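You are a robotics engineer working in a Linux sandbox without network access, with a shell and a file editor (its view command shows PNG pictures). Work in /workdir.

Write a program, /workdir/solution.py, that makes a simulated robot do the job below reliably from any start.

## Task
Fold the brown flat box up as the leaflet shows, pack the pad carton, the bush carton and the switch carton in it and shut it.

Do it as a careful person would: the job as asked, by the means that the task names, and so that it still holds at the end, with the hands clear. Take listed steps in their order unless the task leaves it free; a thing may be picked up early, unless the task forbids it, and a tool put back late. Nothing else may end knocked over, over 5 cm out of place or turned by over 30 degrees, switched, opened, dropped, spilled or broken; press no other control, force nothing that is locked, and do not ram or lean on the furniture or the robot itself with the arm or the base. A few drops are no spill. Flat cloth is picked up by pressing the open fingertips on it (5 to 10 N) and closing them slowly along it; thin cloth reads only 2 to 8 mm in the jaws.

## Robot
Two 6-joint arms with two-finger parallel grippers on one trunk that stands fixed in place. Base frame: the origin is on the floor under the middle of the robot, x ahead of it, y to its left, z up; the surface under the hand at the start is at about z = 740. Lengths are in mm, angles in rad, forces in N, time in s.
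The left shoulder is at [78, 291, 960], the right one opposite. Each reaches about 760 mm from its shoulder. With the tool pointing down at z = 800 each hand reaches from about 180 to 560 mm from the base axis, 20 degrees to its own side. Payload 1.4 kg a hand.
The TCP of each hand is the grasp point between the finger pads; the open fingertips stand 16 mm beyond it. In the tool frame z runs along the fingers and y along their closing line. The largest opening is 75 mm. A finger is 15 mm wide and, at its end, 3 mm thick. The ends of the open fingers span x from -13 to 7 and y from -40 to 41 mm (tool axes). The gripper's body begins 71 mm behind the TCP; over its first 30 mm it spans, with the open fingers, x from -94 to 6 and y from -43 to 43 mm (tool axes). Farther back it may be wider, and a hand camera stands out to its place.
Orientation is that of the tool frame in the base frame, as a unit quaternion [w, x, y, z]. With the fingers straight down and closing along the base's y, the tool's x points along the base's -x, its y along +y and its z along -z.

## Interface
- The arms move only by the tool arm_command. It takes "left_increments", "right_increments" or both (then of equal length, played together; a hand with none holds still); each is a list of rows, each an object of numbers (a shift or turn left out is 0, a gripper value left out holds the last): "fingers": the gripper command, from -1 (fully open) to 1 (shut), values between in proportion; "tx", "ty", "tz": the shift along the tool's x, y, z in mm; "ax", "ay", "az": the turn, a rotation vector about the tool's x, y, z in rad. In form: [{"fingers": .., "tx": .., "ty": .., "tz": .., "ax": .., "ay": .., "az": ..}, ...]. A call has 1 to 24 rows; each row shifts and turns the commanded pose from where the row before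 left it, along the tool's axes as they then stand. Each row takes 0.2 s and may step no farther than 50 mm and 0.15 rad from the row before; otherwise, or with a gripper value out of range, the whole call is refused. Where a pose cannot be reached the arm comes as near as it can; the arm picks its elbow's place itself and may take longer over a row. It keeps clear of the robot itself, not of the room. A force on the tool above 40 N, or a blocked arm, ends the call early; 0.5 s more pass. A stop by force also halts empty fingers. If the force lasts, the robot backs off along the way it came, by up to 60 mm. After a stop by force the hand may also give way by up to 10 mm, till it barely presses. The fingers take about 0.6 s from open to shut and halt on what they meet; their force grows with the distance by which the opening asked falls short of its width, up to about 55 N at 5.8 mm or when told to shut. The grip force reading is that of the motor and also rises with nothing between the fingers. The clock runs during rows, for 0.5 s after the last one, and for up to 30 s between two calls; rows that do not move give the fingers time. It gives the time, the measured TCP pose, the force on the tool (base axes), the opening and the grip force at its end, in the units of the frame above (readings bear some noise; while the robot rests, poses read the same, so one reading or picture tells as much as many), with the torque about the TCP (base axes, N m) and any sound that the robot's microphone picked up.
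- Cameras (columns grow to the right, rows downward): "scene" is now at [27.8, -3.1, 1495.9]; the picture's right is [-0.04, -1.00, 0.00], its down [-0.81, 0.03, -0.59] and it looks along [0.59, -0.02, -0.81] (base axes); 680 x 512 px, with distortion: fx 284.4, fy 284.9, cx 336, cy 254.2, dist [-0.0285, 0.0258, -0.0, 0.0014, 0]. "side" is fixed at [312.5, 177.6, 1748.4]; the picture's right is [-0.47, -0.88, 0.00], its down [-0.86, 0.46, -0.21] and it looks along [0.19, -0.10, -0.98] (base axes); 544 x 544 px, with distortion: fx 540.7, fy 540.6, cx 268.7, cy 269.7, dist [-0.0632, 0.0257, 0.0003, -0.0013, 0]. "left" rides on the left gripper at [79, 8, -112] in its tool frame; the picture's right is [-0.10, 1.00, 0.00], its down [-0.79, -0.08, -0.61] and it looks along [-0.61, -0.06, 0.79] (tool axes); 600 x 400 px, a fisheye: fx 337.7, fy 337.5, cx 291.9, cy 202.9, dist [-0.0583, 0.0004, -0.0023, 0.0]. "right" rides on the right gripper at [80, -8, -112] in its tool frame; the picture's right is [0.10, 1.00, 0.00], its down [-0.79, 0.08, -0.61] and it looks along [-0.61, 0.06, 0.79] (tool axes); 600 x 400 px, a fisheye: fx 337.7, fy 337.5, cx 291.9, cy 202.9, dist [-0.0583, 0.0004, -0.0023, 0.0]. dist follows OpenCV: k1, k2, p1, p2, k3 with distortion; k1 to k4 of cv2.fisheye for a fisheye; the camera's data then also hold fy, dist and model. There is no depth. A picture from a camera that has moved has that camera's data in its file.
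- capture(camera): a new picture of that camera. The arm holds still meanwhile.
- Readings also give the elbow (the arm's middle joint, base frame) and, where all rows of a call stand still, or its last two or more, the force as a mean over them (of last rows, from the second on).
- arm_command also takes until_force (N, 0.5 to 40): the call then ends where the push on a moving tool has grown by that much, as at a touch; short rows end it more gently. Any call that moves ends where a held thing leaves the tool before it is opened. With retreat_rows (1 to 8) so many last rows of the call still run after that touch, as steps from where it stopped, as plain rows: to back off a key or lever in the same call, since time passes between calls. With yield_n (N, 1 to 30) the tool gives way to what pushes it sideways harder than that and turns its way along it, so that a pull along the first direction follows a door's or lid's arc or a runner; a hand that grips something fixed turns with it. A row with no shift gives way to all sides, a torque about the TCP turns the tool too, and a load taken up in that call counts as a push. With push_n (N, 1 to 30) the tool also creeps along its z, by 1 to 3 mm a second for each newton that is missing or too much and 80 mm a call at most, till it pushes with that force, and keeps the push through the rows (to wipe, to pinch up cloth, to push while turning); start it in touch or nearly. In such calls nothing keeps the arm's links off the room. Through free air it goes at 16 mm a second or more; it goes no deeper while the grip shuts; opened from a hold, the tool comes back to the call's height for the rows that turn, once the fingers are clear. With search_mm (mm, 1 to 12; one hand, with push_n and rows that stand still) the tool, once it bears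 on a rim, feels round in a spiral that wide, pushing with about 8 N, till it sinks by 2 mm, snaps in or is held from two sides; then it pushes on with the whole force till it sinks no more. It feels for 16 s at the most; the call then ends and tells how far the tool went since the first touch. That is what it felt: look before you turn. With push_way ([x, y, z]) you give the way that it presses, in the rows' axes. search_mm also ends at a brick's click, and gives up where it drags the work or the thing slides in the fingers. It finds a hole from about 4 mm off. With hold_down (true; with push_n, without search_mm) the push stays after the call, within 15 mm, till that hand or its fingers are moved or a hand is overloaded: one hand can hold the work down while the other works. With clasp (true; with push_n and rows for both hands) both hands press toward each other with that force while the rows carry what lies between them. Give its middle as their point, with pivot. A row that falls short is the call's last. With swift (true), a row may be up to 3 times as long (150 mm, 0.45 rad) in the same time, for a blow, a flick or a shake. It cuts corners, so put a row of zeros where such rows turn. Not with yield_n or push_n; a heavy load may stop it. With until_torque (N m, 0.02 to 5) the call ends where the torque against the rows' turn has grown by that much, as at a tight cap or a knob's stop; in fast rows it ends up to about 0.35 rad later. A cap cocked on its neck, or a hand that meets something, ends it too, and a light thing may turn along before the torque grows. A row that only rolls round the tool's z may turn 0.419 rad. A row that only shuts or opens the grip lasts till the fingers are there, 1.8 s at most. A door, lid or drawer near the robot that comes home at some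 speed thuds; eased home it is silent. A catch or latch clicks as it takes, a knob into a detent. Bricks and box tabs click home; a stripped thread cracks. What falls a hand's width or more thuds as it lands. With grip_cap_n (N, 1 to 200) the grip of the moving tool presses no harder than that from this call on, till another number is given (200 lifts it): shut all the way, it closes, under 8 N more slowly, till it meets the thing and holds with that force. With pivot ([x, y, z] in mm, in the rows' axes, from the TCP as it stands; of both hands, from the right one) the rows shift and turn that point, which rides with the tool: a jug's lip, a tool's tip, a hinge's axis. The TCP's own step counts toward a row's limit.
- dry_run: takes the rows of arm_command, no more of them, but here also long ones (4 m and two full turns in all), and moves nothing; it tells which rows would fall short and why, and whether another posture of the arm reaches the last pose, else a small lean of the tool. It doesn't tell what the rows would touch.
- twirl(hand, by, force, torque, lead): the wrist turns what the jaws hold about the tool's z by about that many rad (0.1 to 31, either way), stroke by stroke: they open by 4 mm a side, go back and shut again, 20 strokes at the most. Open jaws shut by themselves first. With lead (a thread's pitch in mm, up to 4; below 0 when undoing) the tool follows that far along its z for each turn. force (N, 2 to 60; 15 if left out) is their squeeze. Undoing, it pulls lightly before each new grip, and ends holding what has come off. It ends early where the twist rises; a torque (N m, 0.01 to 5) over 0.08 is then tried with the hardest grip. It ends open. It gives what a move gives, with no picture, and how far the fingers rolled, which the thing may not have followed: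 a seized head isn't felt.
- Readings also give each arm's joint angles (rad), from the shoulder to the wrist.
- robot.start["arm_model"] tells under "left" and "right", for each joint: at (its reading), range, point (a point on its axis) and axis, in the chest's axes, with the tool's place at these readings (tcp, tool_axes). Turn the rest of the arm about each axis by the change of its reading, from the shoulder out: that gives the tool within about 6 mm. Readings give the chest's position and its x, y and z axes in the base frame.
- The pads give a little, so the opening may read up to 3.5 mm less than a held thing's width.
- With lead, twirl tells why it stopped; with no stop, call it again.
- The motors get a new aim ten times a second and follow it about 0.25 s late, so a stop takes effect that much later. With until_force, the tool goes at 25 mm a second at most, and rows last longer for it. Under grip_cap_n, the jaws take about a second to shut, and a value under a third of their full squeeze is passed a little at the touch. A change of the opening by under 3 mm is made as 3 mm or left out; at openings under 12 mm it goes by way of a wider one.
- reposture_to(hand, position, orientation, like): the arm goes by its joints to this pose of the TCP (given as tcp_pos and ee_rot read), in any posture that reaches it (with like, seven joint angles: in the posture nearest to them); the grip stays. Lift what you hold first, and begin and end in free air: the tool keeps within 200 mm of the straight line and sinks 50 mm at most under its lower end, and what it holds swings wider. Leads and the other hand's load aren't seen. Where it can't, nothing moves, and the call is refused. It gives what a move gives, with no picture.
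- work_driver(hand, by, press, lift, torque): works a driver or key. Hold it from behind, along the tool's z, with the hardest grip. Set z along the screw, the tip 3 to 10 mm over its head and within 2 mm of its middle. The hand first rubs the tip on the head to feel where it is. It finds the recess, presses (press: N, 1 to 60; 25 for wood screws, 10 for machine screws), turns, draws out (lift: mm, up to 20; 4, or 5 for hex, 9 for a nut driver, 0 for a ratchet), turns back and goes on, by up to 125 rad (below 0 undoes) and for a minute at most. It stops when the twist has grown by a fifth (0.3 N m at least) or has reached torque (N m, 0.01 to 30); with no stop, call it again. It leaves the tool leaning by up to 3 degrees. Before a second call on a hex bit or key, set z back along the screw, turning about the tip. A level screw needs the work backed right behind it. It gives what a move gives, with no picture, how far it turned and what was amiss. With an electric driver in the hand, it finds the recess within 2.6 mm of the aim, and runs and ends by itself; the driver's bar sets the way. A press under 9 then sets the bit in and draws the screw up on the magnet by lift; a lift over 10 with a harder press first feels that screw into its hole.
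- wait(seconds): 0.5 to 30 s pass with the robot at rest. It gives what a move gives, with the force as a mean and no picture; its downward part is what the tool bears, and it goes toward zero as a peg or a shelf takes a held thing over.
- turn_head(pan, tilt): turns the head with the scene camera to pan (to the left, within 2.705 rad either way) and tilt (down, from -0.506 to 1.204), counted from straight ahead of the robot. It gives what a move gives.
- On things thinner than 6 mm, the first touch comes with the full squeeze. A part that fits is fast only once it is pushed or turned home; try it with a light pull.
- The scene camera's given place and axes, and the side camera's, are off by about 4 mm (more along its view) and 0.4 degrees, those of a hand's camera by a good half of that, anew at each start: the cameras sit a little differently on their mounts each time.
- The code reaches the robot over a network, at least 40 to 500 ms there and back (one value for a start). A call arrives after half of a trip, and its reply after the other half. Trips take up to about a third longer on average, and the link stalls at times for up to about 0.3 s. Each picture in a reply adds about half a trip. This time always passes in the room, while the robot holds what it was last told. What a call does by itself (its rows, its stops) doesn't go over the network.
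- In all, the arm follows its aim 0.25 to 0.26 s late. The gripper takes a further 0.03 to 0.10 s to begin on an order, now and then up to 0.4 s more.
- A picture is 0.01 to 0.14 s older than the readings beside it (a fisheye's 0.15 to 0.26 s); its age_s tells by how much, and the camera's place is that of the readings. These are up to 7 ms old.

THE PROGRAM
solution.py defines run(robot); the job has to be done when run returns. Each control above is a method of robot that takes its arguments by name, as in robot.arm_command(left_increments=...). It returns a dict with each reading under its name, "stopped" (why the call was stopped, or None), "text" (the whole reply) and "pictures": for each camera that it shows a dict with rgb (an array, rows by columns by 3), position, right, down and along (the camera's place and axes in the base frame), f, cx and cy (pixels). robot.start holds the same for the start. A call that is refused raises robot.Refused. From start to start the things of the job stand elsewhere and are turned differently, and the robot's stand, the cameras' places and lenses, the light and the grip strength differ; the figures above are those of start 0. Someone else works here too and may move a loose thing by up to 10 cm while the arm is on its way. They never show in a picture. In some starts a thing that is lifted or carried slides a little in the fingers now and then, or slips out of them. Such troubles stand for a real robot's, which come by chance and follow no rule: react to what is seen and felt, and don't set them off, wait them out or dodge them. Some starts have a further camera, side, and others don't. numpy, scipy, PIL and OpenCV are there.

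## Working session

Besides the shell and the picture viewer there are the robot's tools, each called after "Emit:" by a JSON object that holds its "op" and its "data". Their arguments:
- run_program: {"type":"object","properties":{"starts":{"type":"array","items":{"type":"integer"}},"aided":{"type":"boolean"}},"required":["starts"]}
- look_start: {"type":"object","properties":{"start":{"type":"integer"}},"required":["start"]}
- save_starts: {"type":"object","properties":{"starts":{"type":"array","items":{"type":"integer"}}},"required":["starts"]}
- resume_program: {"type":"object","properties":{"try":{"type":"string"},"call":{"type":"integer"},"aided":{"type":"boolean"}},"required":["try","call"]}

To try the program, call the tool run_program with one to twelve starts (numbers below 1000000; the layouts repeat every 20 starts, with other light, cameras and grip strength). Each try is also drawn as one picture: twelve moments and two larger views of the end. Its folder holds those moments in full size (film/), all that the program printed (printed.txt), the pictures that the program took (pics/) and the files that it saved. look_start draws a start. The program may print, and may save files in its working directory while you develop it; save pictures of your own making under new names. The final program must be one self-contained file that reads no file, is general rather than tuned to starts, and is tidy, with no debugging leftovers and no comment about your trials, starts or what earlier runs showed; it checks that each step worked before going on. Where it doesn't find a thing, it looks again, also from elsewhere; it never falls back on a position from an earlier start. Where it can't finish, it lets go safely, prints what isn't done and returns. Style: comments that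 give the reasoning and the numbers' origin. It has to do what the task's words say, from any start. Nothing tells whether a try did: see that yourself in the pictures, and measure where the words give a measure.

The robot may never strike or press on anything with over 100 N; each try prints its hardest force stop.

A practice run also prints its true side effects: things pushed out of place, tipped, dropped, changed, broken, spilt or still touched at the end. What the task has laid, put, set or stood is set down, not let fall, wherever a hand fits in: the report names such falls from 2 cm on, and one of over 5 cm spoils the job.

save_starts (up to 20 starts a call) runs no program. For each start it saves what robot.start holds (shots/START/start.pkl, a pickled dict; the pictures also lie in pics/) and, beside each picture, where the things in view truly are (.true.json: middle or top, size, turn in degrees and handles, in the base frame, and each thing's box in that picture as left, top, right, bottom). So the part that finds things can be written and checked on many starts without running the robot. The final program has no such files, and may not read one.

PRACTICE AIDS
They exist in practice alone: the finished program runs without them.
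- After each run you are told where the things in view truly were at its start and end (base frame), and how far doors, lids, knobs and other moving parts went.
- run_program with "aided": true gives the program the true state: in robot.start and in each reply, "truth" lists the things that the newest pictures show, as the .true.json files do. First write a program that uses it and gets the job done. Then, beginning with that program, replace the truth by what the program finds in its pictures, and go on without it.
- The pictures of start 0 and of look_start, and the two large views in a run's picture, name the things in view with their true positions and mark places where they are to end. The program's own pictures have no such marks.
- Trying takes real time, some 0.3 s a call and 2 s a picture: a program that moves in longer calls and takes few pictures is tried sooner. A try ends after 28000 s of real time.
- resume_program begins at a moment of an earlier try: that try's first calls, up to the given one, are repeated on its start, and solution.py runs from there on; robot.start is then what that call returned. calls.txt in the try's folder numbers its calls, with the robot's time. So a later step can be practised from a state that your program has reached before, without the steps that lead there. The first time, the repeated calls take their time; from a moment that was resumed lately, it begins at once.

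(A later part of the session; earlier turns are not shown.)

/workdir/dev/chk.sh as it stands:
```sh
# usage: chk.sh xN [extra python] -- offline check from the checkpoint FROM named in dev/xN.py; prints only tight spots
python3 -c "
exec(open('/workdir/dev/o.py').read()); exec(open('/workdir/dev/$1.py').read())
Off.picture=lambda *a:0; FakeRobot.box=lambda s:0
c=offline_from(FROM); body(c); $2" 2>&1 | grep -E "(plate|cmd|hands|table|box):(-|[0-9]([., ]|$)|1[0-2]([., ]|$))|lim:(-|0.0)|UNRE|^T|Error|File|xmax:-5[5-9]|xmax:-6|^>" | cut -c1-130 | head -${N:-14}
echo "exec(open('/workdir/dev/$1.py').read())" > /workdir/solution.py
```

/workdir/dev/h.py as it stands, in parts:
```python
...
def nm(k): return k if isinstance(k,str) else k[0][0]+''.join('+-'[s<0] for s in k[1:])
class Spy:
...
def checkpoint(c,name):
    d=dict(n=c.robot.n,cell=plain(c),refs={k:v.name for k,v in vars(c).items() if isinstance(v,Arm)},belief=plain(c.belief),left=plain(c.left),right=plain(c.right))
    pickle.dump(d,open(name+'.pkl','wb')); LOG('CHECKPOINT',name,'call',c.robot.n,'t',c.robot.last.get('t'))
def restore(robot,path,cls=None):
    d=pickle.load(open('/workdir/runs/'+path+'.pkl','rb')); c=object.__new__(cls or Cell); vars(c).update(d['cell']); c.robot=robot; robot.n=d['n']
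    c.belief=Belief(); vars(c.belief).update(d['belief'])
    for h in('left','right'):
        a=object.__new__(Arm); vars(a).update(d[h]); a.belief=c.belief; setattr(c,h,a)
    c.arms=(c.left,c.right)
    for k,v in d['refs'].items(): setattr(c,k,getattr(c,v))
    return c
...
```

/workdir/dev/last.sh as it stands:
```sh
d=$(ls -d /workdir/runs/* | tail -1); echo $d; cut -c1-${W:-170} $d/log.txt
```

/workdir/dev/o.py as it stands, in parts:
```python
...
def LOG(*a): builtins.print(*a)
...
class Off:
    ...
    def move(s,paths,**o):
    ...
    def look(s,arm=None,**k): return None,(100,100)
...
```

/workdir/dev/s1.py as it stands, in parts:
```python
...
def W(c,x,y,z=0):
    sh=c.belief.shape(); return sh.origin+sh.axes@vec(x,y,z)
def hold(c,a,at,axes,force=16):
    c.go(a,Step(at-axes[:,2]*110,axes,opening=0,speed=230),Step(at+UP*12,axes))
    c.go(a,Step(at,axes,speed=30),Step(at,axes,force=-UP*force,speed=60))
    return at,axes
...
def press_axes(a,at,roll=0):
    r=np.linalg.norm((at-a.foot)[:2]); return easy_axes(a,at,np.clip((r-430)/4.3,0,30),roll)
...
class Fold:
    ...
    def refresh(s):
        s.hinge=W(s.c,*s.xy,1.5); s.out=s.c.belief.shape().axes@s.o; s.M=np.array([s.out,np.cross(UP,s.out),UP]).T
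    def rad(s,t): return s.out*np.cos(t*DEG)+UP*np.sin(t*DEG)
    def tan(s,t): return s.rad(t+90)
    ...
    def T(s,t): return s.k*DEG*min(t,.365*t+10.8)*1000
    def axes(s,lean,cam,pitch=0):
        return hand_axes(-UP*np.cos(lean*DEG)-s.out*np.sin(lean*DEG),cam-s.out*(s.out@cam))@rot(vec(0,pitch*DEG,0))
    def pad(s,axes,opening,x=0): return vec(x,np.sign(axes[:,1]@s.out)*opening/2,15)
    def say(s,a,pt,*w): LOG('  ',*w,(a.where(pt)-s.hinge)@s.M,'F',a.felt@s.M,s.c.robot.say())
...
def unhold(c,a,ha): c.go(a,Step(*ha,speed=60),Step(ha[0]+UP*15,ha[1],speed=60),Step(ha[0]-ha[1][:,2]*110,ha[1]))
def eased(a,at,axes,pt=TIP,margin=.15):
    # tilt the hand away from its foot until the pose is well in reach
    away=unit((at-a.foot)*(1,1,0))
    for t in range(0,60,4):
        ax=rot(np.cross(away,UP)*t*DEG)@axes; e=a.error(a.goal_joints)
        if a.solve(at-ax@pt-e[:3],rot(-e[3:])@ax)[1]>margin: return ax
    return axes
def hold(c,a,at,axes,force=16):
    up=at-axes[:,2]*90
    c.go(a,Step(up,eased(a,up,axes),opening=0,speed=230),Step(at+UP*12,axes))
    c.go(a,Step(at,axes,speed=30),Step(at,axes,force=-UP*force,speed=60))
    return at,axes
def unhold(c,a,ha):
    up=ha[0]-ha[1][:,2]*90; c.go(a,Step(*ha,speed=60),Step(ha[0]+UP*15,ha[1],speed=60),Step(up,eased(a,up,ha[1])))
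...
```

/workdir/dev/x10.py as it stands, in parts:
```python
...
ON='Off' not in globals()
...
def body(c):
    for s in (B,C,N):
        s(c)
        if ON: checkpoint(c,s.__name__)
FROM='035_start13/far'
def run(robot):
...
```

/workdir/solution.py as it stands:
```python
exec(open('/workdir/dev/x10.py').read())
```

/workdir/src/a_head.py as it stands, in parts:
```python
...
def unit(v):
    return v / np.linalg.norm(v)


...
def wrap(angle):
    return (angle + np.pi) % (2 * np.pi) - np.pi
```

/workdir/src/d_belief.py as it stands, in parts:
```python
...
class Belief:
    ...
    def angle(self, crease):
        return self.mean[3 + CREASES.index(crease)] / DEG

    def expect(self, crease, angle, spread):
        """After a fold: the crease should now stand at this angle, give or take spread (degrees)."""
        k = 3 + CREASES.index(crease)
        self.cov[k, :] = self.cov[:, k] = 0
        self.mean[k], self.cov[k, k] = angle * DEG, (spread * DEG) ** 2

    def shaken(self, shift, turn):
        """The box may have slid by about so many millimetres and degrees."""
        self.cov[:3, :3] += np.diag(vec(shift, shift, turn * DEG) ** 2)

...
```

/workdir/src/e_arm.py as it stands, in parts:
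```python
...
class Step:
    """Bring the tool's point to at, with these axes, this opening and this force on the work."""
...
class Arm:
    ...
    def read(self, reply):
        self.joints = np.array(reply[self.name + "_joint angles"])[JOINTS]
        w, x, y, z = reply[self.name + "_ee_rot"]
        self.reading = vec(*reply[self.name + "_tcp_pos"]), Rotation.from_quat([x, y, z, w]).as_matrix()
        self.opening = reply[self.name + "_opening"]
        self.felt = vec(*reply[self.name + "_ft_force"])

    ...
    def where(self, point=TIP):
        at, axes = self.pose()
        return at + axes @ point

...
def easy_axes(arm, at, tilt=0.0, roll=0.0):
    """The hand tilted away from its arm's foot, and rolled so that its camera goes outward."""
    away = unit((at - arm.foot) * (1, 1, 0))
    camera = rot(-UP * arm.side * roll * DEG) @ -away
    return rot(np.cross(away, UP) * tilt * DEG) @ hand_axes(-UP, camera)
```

```bash
sh /workdir/dev/last.sh
```

```text
/workdir/runs/037_start13
   touch z -0.3 lag 1.7 F [ 0.6 -0.1  6.1] -> -0.3
   H [249.9   2.1  -1.7] F [3.2 1.9 4.1] #58 box [360, 28, 741] 178.0 t0 
   40 [193.8   3.9 157.3] F [ 8.5 -0.5  4. ] #59 box [338, 29, 804] 178.0 t38 front=2 back=11 lid=5 s+=38 s-=6 w+=6
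   down [250.    3.2   5.5] F [1.1 3.  1.2] #60 box [360, 28, 744] 178.0 t2 front=1 s+=2 w+=2 e++=1
   rest [258.9   3.2  55.3] F [ 1.9 -0.  -1.1] #62 box [360, 28, 742] 178.0 t0 front=1 s+=8 w+=1 e++=1
CHECKPOINT B call 62 t 114.9
#66 box [410, 30, 742] -180.0 t0 s+=9 w+=1 [407.2  32.8]
```

```bash
cd /workdir && cat >> dev/s1.py <<'E'
def drag(c,goal,spots,force=9):
    start=c.belief.mean[:3].copy(); change=goal-start; change[2]=wrap(change[2])
    def at(a,s): p=start+change*s; return vec(p[0],p[1],TABLE+CARD)+rot(UP*p[2])@vec(*spots[a],0)
    st=lambda a,s,h=0,o=ZERO,**k:Step(at(a,s)+UP*h+o,press_axes(a,at(a,s),30),**k)
    c.move({a:[st(a,0,100,opening=0,speed=230),st(a,0,12),st(a,0,speed=30),st(a,0,force=-UP*force,speed=60)] for a in spots})
    off={a:(a.where()-at(a,0))*(1,1,0) for a in spots}
    n=int(max(np.linalg.norm(at(a,1)-at(a,0)) for a in spots)/12)+1
    pull={a:.35*force*unit(at(a,1)-at(a,1-1/n)+1e-6) for a in spots}
    c.move({a:[st(a,i/n,o=off[a],force=.35*force*unit(at(a,i/n)-at(a,(i-1)/n)+1e-6)-UP*force,speed=70) for i in range(1,n+1)] for a in spots})
    for k in range(4):
        err={a:(at(a,1)+off[a]-a.where())*(1,1,0) for a in spots}; LOG('   drag',*err.values())
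        if max(map(np.linalg.norm,err.values()))<4: break
        for a in spots: pull[a]=pull[a]+err[a]/8
        c.move({a:[st(a,1,o=off[a],force=pull[a]-UP*force,speed=20)] for a in spots})
    o={a:off[a]-err[a] for a in spots}
    c.move({a:[st(a,1,o=o[a],force=-UP*force),st(a,1,o=o[a],speed=60),st(a,1,15,o=o[a],speed=60),st(a,1,130)] for a in spots}); c.belief.mean[:3]=start+change; c.belief.shaken(10,3)
E
sed -i "s#FROM='035_start13/far'#FROM='037_start13/B'#; s/for s in (B,C,N)/for s in (C,N)/" dev/x10.py; sh dev/chk.sh x10
```

```text
(no output)
```

Emit:
{"op": "resume_program", "data": {"try": "037_start13", "call": 10, "aided": true}}

```text
start 13: the program crashed; ended at 17 s after 1 calls; force stops 0; side effects: none; picture: runs/038_start13/film.png
truly, at the start (base frame, mm): brown flat box middle [374.0, 34.0, 741.0], turned 172.0 degrees; pad carton middle [377.0, 341.0, 748.0], turned -11.0 degrees; brown flat box inside top [374.0, 32.0, 743.0], turned 172.0 degrees; bush carton middle [601.0, -307.0, 750.0], turned 54.0 degrees; switch carton middle [410.0, -372.0, 751.0], turned -56.0 degrees; brown flat box lid flap middle [335.0, -240.0, 741.0], turned to 0.0 degrees (shut 90.0, open 0.0); brown flat box lid middle [348.0, -153.0, 741.0], turned to -0.0 degrees (shut 90.0, open 0.0); brown flat box right side middle [248.0, 52.0, 741.0], turned to 0.0 degrees (shut 90.0, open 0.0); brown flat box right lid wing middle [232.0, -140.0, 741.0], turned to 0.0 degrees (shut 90.0, open 0.0); brown flat box right front ear middle [262.0, 148.0, 741.0], turned to -0.0 degrees (shut 90.0, open 0.0); brown flat box left lid wing middle [462.0, -173.0, 741.0], turned to 0.0 degrees (shut 90.0, open 0.0); brown flat box right back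 ear middle [235.0, -44.0, 741.0], turned to 0.0 degrees (shut 90.0, open 0.0); brown flat box back wall middle [360.0, -62.0, 741.0], turned to -0.0 degrees (shut 90.0, open 0.0); brown flat box front wall middle [388.0, 130.0, 741.0], turned to -0.0 degrees (shut 90.0, open 0.0); brown flat box wall top middle [392.0, 159.0, 741.0], turned to -0.0 degrees (shut 90.0, open 0.0); brown flat box inner wall middle [396.0, 187.0, 741.0], turned to -0.0 degrees (shut 90.0, open 0.0)
truly, at the end (base frame, mm): brown flat box middle [374.0, 34.0, 741.0], turned 172.0 degrees; pad carton middle [377.0, 341.0, 748.0], turned -11.0 degrees; brown flat box inside top [374.0, 32.0, 743.0], turned 172.0 degrees; bush carton middle [601.0, -307.0, 750.0], turned 54.0 degrees; switch carton middle [410.0, -372.0, 751.0], turned -56.0 degrees; brown flat box right lid wing middle [232.0, -140.0, 741.0], turned to 0.0 degrees (shut 90.0, open 0.0); brown flat box lid middle [348.0, -153.0, 741.0], turned to -0.0 degrees (shut 90.0, open 0.0); brown flat box lid flap middle [335.0, -240.0, 741.0], turned to 0.0 degrees (shut 90.0, open 0.0); brown flat box right back ear middle [235.0, -44.0, 741.0], turned to 0.0 degrees (shut 90.0, open 0.0); brown flat box back wall middle [360.0, -62.0, 741.0], turned to -0.0 degrees (shut 90.0, open 0.0); brown flat box left lid wing middle [462.0, -173.0, 741.0], turned to 0.0 degrees (shut 90.0, open 0.0); brown flat box right side middle [248.0, 52.0, 741.0], turned to 0.0 degrees (shut 90.0, open 0.0); brown flat box left back ear middle [486.0, -80.0, 741.0], turned to 0.0 degrees (shut 90.0, open 0.0); brown flat box left side middle [500.0, 16.0, 741.0], turned to 0.0 degrees (shut 90.0, open 0.0); brown flat box right front ear middle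 [262.0, 148.0, 741.0], turned to -0.0 degrees (shut 90.0, open 0.0); brown flat box front wall middle [388.0, 130.0, 741.0], turned to -0.0 degrees (shut 90.0, open 0.0)
truly, parts that move: brown flat box lid flap turns from 90 (shut) to 0 (open) degrees: 0 at the start, 0 to 0 on the way, 0 at the end; brown flat box lid turns from 90 (shut) to 0 (open) degrees: -0 at the start, -0 to -0 on the way, -0 at the end; brown flat box right side turns from 90 (shut) to 0 (open) degrees: 0 at the start, 0 to 0 on the way, 0 at the end; brown flat box right lid wing turns from 90 (shut) to 0 (open) degrees: 0 at the start, 0 to 0 on the way, 0 at the end; brown flat box right front ear turns from 90 (shut) to 0 (open) degrees: -0 at the start, -0 to -0 on the way, -0 at the end; brown flat box left lid wing turns from 90 (shut) to 0 (open) degrees: 0 at the start, 0 to 0 on the way, 0 at the end; brown flat box right back ear turns from 90 (shut) to 0 (open) degrees: 0 at the start, 0 to 0 on the way, 0 at the end; brown flat box back wall turns from 90 (shut) to 0 (open) degrees: -0 at the start, -0 to -0 on the way, -0 at the end
Traceback (most recent call last):
  File "<string>", line 49, in run
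  File "<string>", line 45, in body
  File "<string>", line 22, in C
  File "<string>", line 107, in drag
  File "/workdir/src/g_cell.py", line 46, in move
    raise Trouble(reply["text"])
<run_path>.Trouble: t: 17.4
left_tcp_pos: [271.6, -152.4, 937.1]
left_ee_rot: [-0.149, -0.49, 0.846, -0.15]
left_ft_force: [-1.9, 3.4, -2.0]
left_wrist_torque: [-0.03, 0.0, -0.03]
left_opening: 0.0
left_gripper_force: 42.5
left_joint angles: [0.951, 0.567, 0.0, 1.405, 0.888, 1.246, 2.047]
left_elbow: [154.2, 168.0, 1183.0]
left hand out of reach, approached as far as the arm can: row 7 (row 7: joint 6 at its end (1 is at the shoulder); short by 12.0 mm and 0.052 rad)
right_tcp_pos: [109.5, -482.2, 992.7]
right_ee_rot: [-0.055, 0.34, 0.939, -0.009]
right_ft_force: [-1.2, 3.0, -2.0]
right_wrist_torque: [-0.02, -0.08, -0.02]
right_opening: 0.0
right_gripper_force: 37.7
right_joint angles: [-1.129, -0.115, 0.0, 1.906, 1.419, 1.66, -0.431]
right_elbow: [56.0, -290.9, 1222.0]
left joints allow a turn about the tool's z of: [4.189, 0.0]
right joints allow a turn about the tool's z of: [2.793, -1.571]
chest position: [0.0, 0.1, 960.1]
chest axes: [[1.0, 0.0, 0.0], [0.0, 1.0, 0.0], [0.0, 0.0, 1.0]]
head pan, tilt: [-0.037, 1.07]
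```

```bash
sh /workdir/dev/last.sh; tail -3 /workdir/runs/037_start13/calls.txt | cut -c1-100
```

```text
/workdir/runs/038_start13
   ! 63 left hand out of reach, approached as far as the arm can: row 7 (row 7: joint 6 at its end (1 is at the shoulder); short by 12.0 mm and 0.052 rad)
64 123.0 s arm_command
65 123.1 s capture
66 123.3 s capture
```

Emit:
{"op": "resume_program", "data": {"try": "037_start13", "call": 62, "aided": true}}

```text
start 13: the program ran to its end; ended at 167 s after 35 calls; force stops 0; side effects: none; picture: runs/039_start13/film.png
truly, at the start (base frame, mm): brown flat box middle [374.0, 34.0, 741.0], turned 172.0 degrees; pad carton middle [377.0, 341.0, 748.0], turned -11.0 degrees; brown flat box inside top [374.0, 32.0, 743.0], turned 172.0 degrees; bush carton middle [601.0, -307.0, 750.0], turned 54.0 degrees; switch carton middle [410.0, -372.0, 751.0], turned -56.0 degrees; brown flat box lid flap middle [335.0, -240.0, 741.0], turned to 0.0 degrees (shut 90.0, open 0.0); brown flat box lid middle [348.0, -153.0, 741.0], turned to -0.0 degrees (shut 90.0, open 0.0); brown flat box right side middle [248.0, 52.0, 741.0], turned to 0.0 degrees (shut 90.0, open 0.0); brown flat box right lid wing middle [232.0, -140.0, 741.0], turned to 0.0 degrees (shut 90.0, open 0.0); brown flat box right front ear middle [262.0, 148.0, 741.0], turned to -0.0 degrees (shut 90.0, open 0.0); brown flat box left lid wing middle [462.0, -173.0, 741.0], turned to 0.0 degrees (shut 90.0, open 0.0); brown flat box right back ear middle [235.0, -44.0, 741.0], turned to 0.0 degrees (shut 90.0, open 0.0); brown flat box back wall middle [360.0, -62.0, 741.0], turned to -0.0 degrees (shut 90.0, open 0.0); brown flat box front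 wall middle [388.0, 130.0, 741.0], turned to -0.0 degrees (shut 90.0, open 0.0); brown flat box wall top middle [392.0, 159.0, 741.0], turned to -0.0 degrees (shut 90.0, open 0.0); brown flat box inner wall middle [396.0, 187.0, 741.0], turned to -0.0 degrees (shut 90.0, open 0.0)
truly, at the end (base frame, mm): brown flat box middle [403.0, 39.0, 742.0], turned 180.0 degrees; pad carton middle [377.0, 341.0, 748.0], turned -11.0 degrees; brown flat box inside top [403.0, 38.0, 743.0], turned 180.0 degrees; bush carton middle [601.0, -307.0, 750.0], turned 54.0 degrees; switch carton middle [410.0, -372.0, 751.0], turned -56.0 degrees; brown flat box right side middle [288.0, 40.0, 763.0], turned to 57.4 degrees (shut 90.0, open 0.0); brown flat box back wall middle [402.0, -58.0, 741.0], turned to 0.0 degrees (shut 90.0, open 0.0); brown flat box right front ear middle [289.0, 138.0, 763.0], turned to 0.0 degrees (shut 90.0, open 0.0); brown flat box left back ear middle [529.0, -58.0, 745.0], turned to 1.3 degrees (shut 90.0, open 0.0); brown flat box right back ear middle [287.0, -57.0, 763.0], turned to -0.2 degrees (shut 90.0, open 0.0); brown flat box lid middle [402.0, -150.0, 742.0], turned to -0.0 degrees (shut 90.0, open 0.0); brown flat box left side middle [530.0, 38.0, 745.0], turned to 7.2 degrees (shut 90.0, open 0.0); brown flat box front wall middle [404.0, 137.0, 742.0], turned to -0.0 degrees (shut 90.0, open 0.0); brown flat box wall top middle [404.0, 165.0, 742.0], turned to -0.1 degrees (shut 90.0, open 0.0); brown flat box left lid wing middle [518.0, -154.0, 742.0], turned to 1.4 degrees (shut 90.0, open 0.0); brown flat box inner wall middle [404.0, 194.0, 742.0], turned to 0.2 degrees (shut 90.0, open 0.0)
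truly, parts that move: brown flat box lid flap turns from 90 (shut) to 0 (open) degrees: 0 at the start, 0 to 0 on the way, -0 at the end; brown flat box lid turns from 90 (shut) to 0 (open) degrees: -0 at the start, -0.1 to 4.9 on the way, -0 at the end; brown flat box right side turns from 90 (shut) to 0 (open) degrees: 0 at the start, 0 to 104 on the way, 57.4 at the end; brown flat box right lid wing turns from 90 (shut) to 0 (open) degrees: 0 at the start, 0 to 6.3 on the way, 1.4 at the end; brown flat box right front ear turns from 90 (shut) to 0 (open) degrees: -0 at the start, -0 to -0 on the way, 0 at the end; brown flat box left lid wing turns from 90 (shut) to 0 (open) degrees: 0 at the start, 0 to 5.4 on the way, 1.4 at the end; brown flat box right back ear turns from 90 (shut) to 0 (open) degrees: 0 at the start, -0.2 to 0.9 on the way, -0.2 at the end; brown flat box back wall turns from 90 (shut) to 0 (open) degrees: -0 at the start, -0 to 11.4 on the way, 0 at the end
```

```bash
sh /workdir/dev/last.sh
```

```text
/workdir/runs/039_start13
   drag [ 6.9 -0.2 -0. ] [ 7.4 -0.4  0. ]
   drag [ 3.8 -0.7 -0. ] [ 4.3 -0.3  0. ]
   drag [ 0.6 -0.9 -0. ] [-2.9 -1.1  0. ]
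#69 box [387, 30, 742] -179.0 t0 s+=9 w+=1 [384.7  32.5]
   H [260.8  -5.6   2.6] F [ 6.5 -2.7  7.7] #74 box [387, 30, 741] -179.0 t0 s+=9 e++=1
   38 [191.7  -1.6 152. ] F [ 4.3 -2.5 -0.3] #75 box [406, 30, 799] -180.0 t34 back=10 lid=4 s+=24 s-=34 w-=5 e++=1
   down [248.5  -1.4   7.7] F [ 1.4 -0.6  2.7] #76 box [388, 30, 741] -180.0 t0 s+=14 w-=1 e++=1
   rest [255.3  -0.3  62. ] F [-0.3  1.3 -1.5] #78 box [388, 30, 741] -180.0 t0 s+=13 s-=7 w-=1 e++=1
CHECKPOINT C call 78 t 143.2
   13.1 [48.9  3.8  1.9] [49.7  1.8  3.9] F [ 1.4 -3.   0.5] #84 box [397, 36, 741] -179.0 t0 s+=10 s-=7 w+=1 w-=1 e++=1
   20 [47.3  3.8  7.9] [44.8  3.4  8.1] F [ 5.2 -0.2 -1.4] #85 box [397, 36, 741] -180.0 t0 s+=13 s-=7 w+=1 w-=1 e++=1
   35 [41.5  3.9 19.7] [41.1  3.1 18.6] F [ 5.4  1.  -2.1] #86 box [397, 36, 741] -180.0 t0 s+=26 s-=7 w+=1 w-=1 e++=1
   50 [32.7  4.2 29.3] [34.6  1.9 27.3] F [ 5.9  1.5 -1.2] #87 box [398, 37, 741] -180.0 t0 s+=38 s-=7 w+=1 w-=1 e++=1
   65 [21.6  4.4 36.2] [24.3  0.5 35.3] F [ 9.1 -2.   2.5] #88 box [400, 37, 741] 180.0 t0 s+=52 s-=7 w+=1 w-=1 e++=1
   80 [ 9.   4.7 40.1] [-13.7   3.9  46.2] F [ 5.5 -2.2 -0.4] #89 box [400, 37, 743] 180.0 t2 back=2 s+=104 s-=7 w-=1 e-+=1
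   95 [-2.  0. 40.] [-84.1  17.6  71.9] F [ 1.8 -1.3  1.1] #90 box [400, 37, 741] 180.0 t0 s+=59 s-=7 w-=1 e-+=1
   110 [-12.3  -0.   38.1] [-93.9   9.1  65.1] F [ 2.4 -1.6  0.2] #91 box [400, 37, 741] 180.0 t0 s+=58 s-=7 w-=1 e-+=1
   125 [-21.7   0.   33.6] [-97.2   0.9  50. ] F [ 1.6 -0.   1.7] #92 box [400, 37, 741] 180.0 t0 s+=58 s-=7 e-+=1
   140 [-29.7  -0.   26.9] [-86.6  -9.8  28. ] F [ 2.  -0.4  1.3] #93 box [400, 37, 741] 180.0 t0 s+=58 s-=7 e-+=1
   152 [-34.6  -0.   20.1] [-67.9 -19.8   7.1] F [ 0.9 -0.5  0.4] #94 box [400, 37, 741] 180.0 t0 s+=58 s-=7 e-+=1
   rest [20.6  0.3 88.7] F [ 0.1 -0.7  0. ] #97 box [403, 39, 742] 180.0 t0 s+=57 s-=7 w-=1 e-+=1
CHECKPOINT N call 97 t 166.6
```

```bash
cd /workdir
cat > dev/x11.py <<'E'
exec(open('/workdir/dev/x10.py').read().split('def N(c)')[0])
def bel(c): return 'belief %s '%np.r_[c.belief.mean[:2],c.belief.mean[2]/DEG]+' '.join('%s=%.0f'%(nm(k),c.belief.angle(k)) for k in CREASES if abs(c.belief.angle(k))>2)
def fold_side(c,sx,hold_xy,tilt,roll,y):
    L,R=c.arms; key=('side',sx); t0=c.belief.angle(key)
    at=W(c,*hold_xy,3); ha=hold(c,R,at,easy_axes(R,at,tilt,roll),16)
    f=Fold(c,101.5*sx,y,(sx,0),.31); axes=f.axes(7,vec(0,1,0),-25); pt=f.pad(axes,50,4); e=f.at(52,0)+UP*2
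    up=e+f.out*7+UP*70; c.go(L,Step(up,eased(L,up,axes,pt),pt,50,speed=230),Step(e+f.out*7+UP*15,axes,pt)); c.belief.shaken(6,1.5); LOG(c.look(L)[1],bel(c)); f.refresh()
    e=f.at(52,0)+UP*2; d=f.at(51,t0)[2]-e[2]; c.go(L,Step(e+f.out*7,axes,pt,speed=40))
    def go(*sts): c.go(L,*sts); f.say(L,pt,t,(sts[-1].at-f.hinge)@f.M)
    for t in (t0,20,35,50,65,80):
        eps=25-max(0,t-30)*.4; T=f.T(t) if t>t0 else 80
        go(Step(f.at(51,t)+axes[:,2]*np.interp(t,(25,70),(d,15)),axes,pt,force=T/np.interp(t,(65,80),(51,45))/np.sin((t+eps)*DEG)*f.rad(180-eps),speed=100))
    for t in (95,110,125,140,152):
        go(Step(f.at(37,t),axes,pt,force=f.T(t)/37*f.tan(t),speed=100))
    c.go(L,*[Step(f.at(38,t),axes,pt,force=f.T(152)/37*f.tan(t)*max(0,t-90)/62,speed=100) for t in (135,120,105,90,70)],Step(f.at(42,70)+f.out*5+UP*50,axes,pt))
    unhold(c,R,ha); f.say(L,pt,'rest'); c.belief.expect(key,85,12); c.belief.shaken(6,1.5); LOG(c.look(L)[1],c.look(R)[1],bel(c))
def N(c): fold_side(c,1,(-40,60),2,-5,-42)
def F(c):
    L,R=c.arms; drag(c,vec(345,30,np.pi),{L:(0,-155),R:(0,275)}); c.look(L); c.look(R); LOG(c.robot.say(),bel(c))
    fold_side(c,-1,(40,55),8,30,-35)
def body(c):
    for s in (N,F):
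        s(c)
        if ON: checkpoint(c,s.__name__)
FROM='039_start13/C'
def run(robot):
    c=restore(Spy(robot),FROM); body(c)
E
N=30 sh dev/chk.sh x11
```

```text
   4 go plate:28.1,tail-,plate box:11.3,mid-,s+
   20 hold hands:29.8,body,arm cmd:8
   21 hold lead:-46,r hands:30.0,body,arm cmd:12 box:22.6,body,e++
   29 go lead:-40,l hands:23.9,mid-,body cmd:5
   30 go lead:-58,l hands:17.2,mid-,body cmd:-15
   31 go lead:-66,l hands:11.7,mid-,body cmd:-26
   32 go lead:-71,l hands:3.2,mid-,body cmd:-34
   33 go lead:-71,l hands:-4.4,mid-,body cmd:-30
   34 go lead:-73,l hands:-7.6,mid-,body cmd:-16
   35 fold_side lead:-56,l hands:-2.2,mid-,body cmd:-33
```

```bash
cd /workdir && ls && ls src dev && wc -l src/*
```

```text
dev
log.txt
pics
runs
shots
solution.py
src
start0
tab.py
tab2.py
dev:
base.py
bot.py
bot2.py
bound.pkl
bound2.pkl
cal4.pkl
camlib.py
chk.sh
e1.py
e10.py
e11.py
e12.py
e2.py
e3.py
e4.py
e5.py
e6.py
e7.py
e8.py
e9.py
errm.py
errm2.py
fake.py
fit0.py
fitc.py
fitc2.py
geo.py
grip.py
h.py
kin.py
last.sh
lib.py
mkcal.py
mont.py
o.py
off.py
ortho.py
plot.py
rect.py
s1.py
sh.py
spheres.pkl
stiff.py
t.py
x1.py
x10.py
x11.py
x2.py
x3.py
x4.py
x5.py
x6.py
x7.py
x8.py
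x9.py

src:
a_head.py
b_camera.py
c_box.py
d_belief.py
e_arm.py
f_find.py
g_cell.py
   48 src/a_head.py
   66 src/b_camera.py
  165 src/c_box.py
  102 src/d_belief.py
  190 src/e_arm.py
   38 src/f_find.py
   66 src/g_cell.py
  675 total
```

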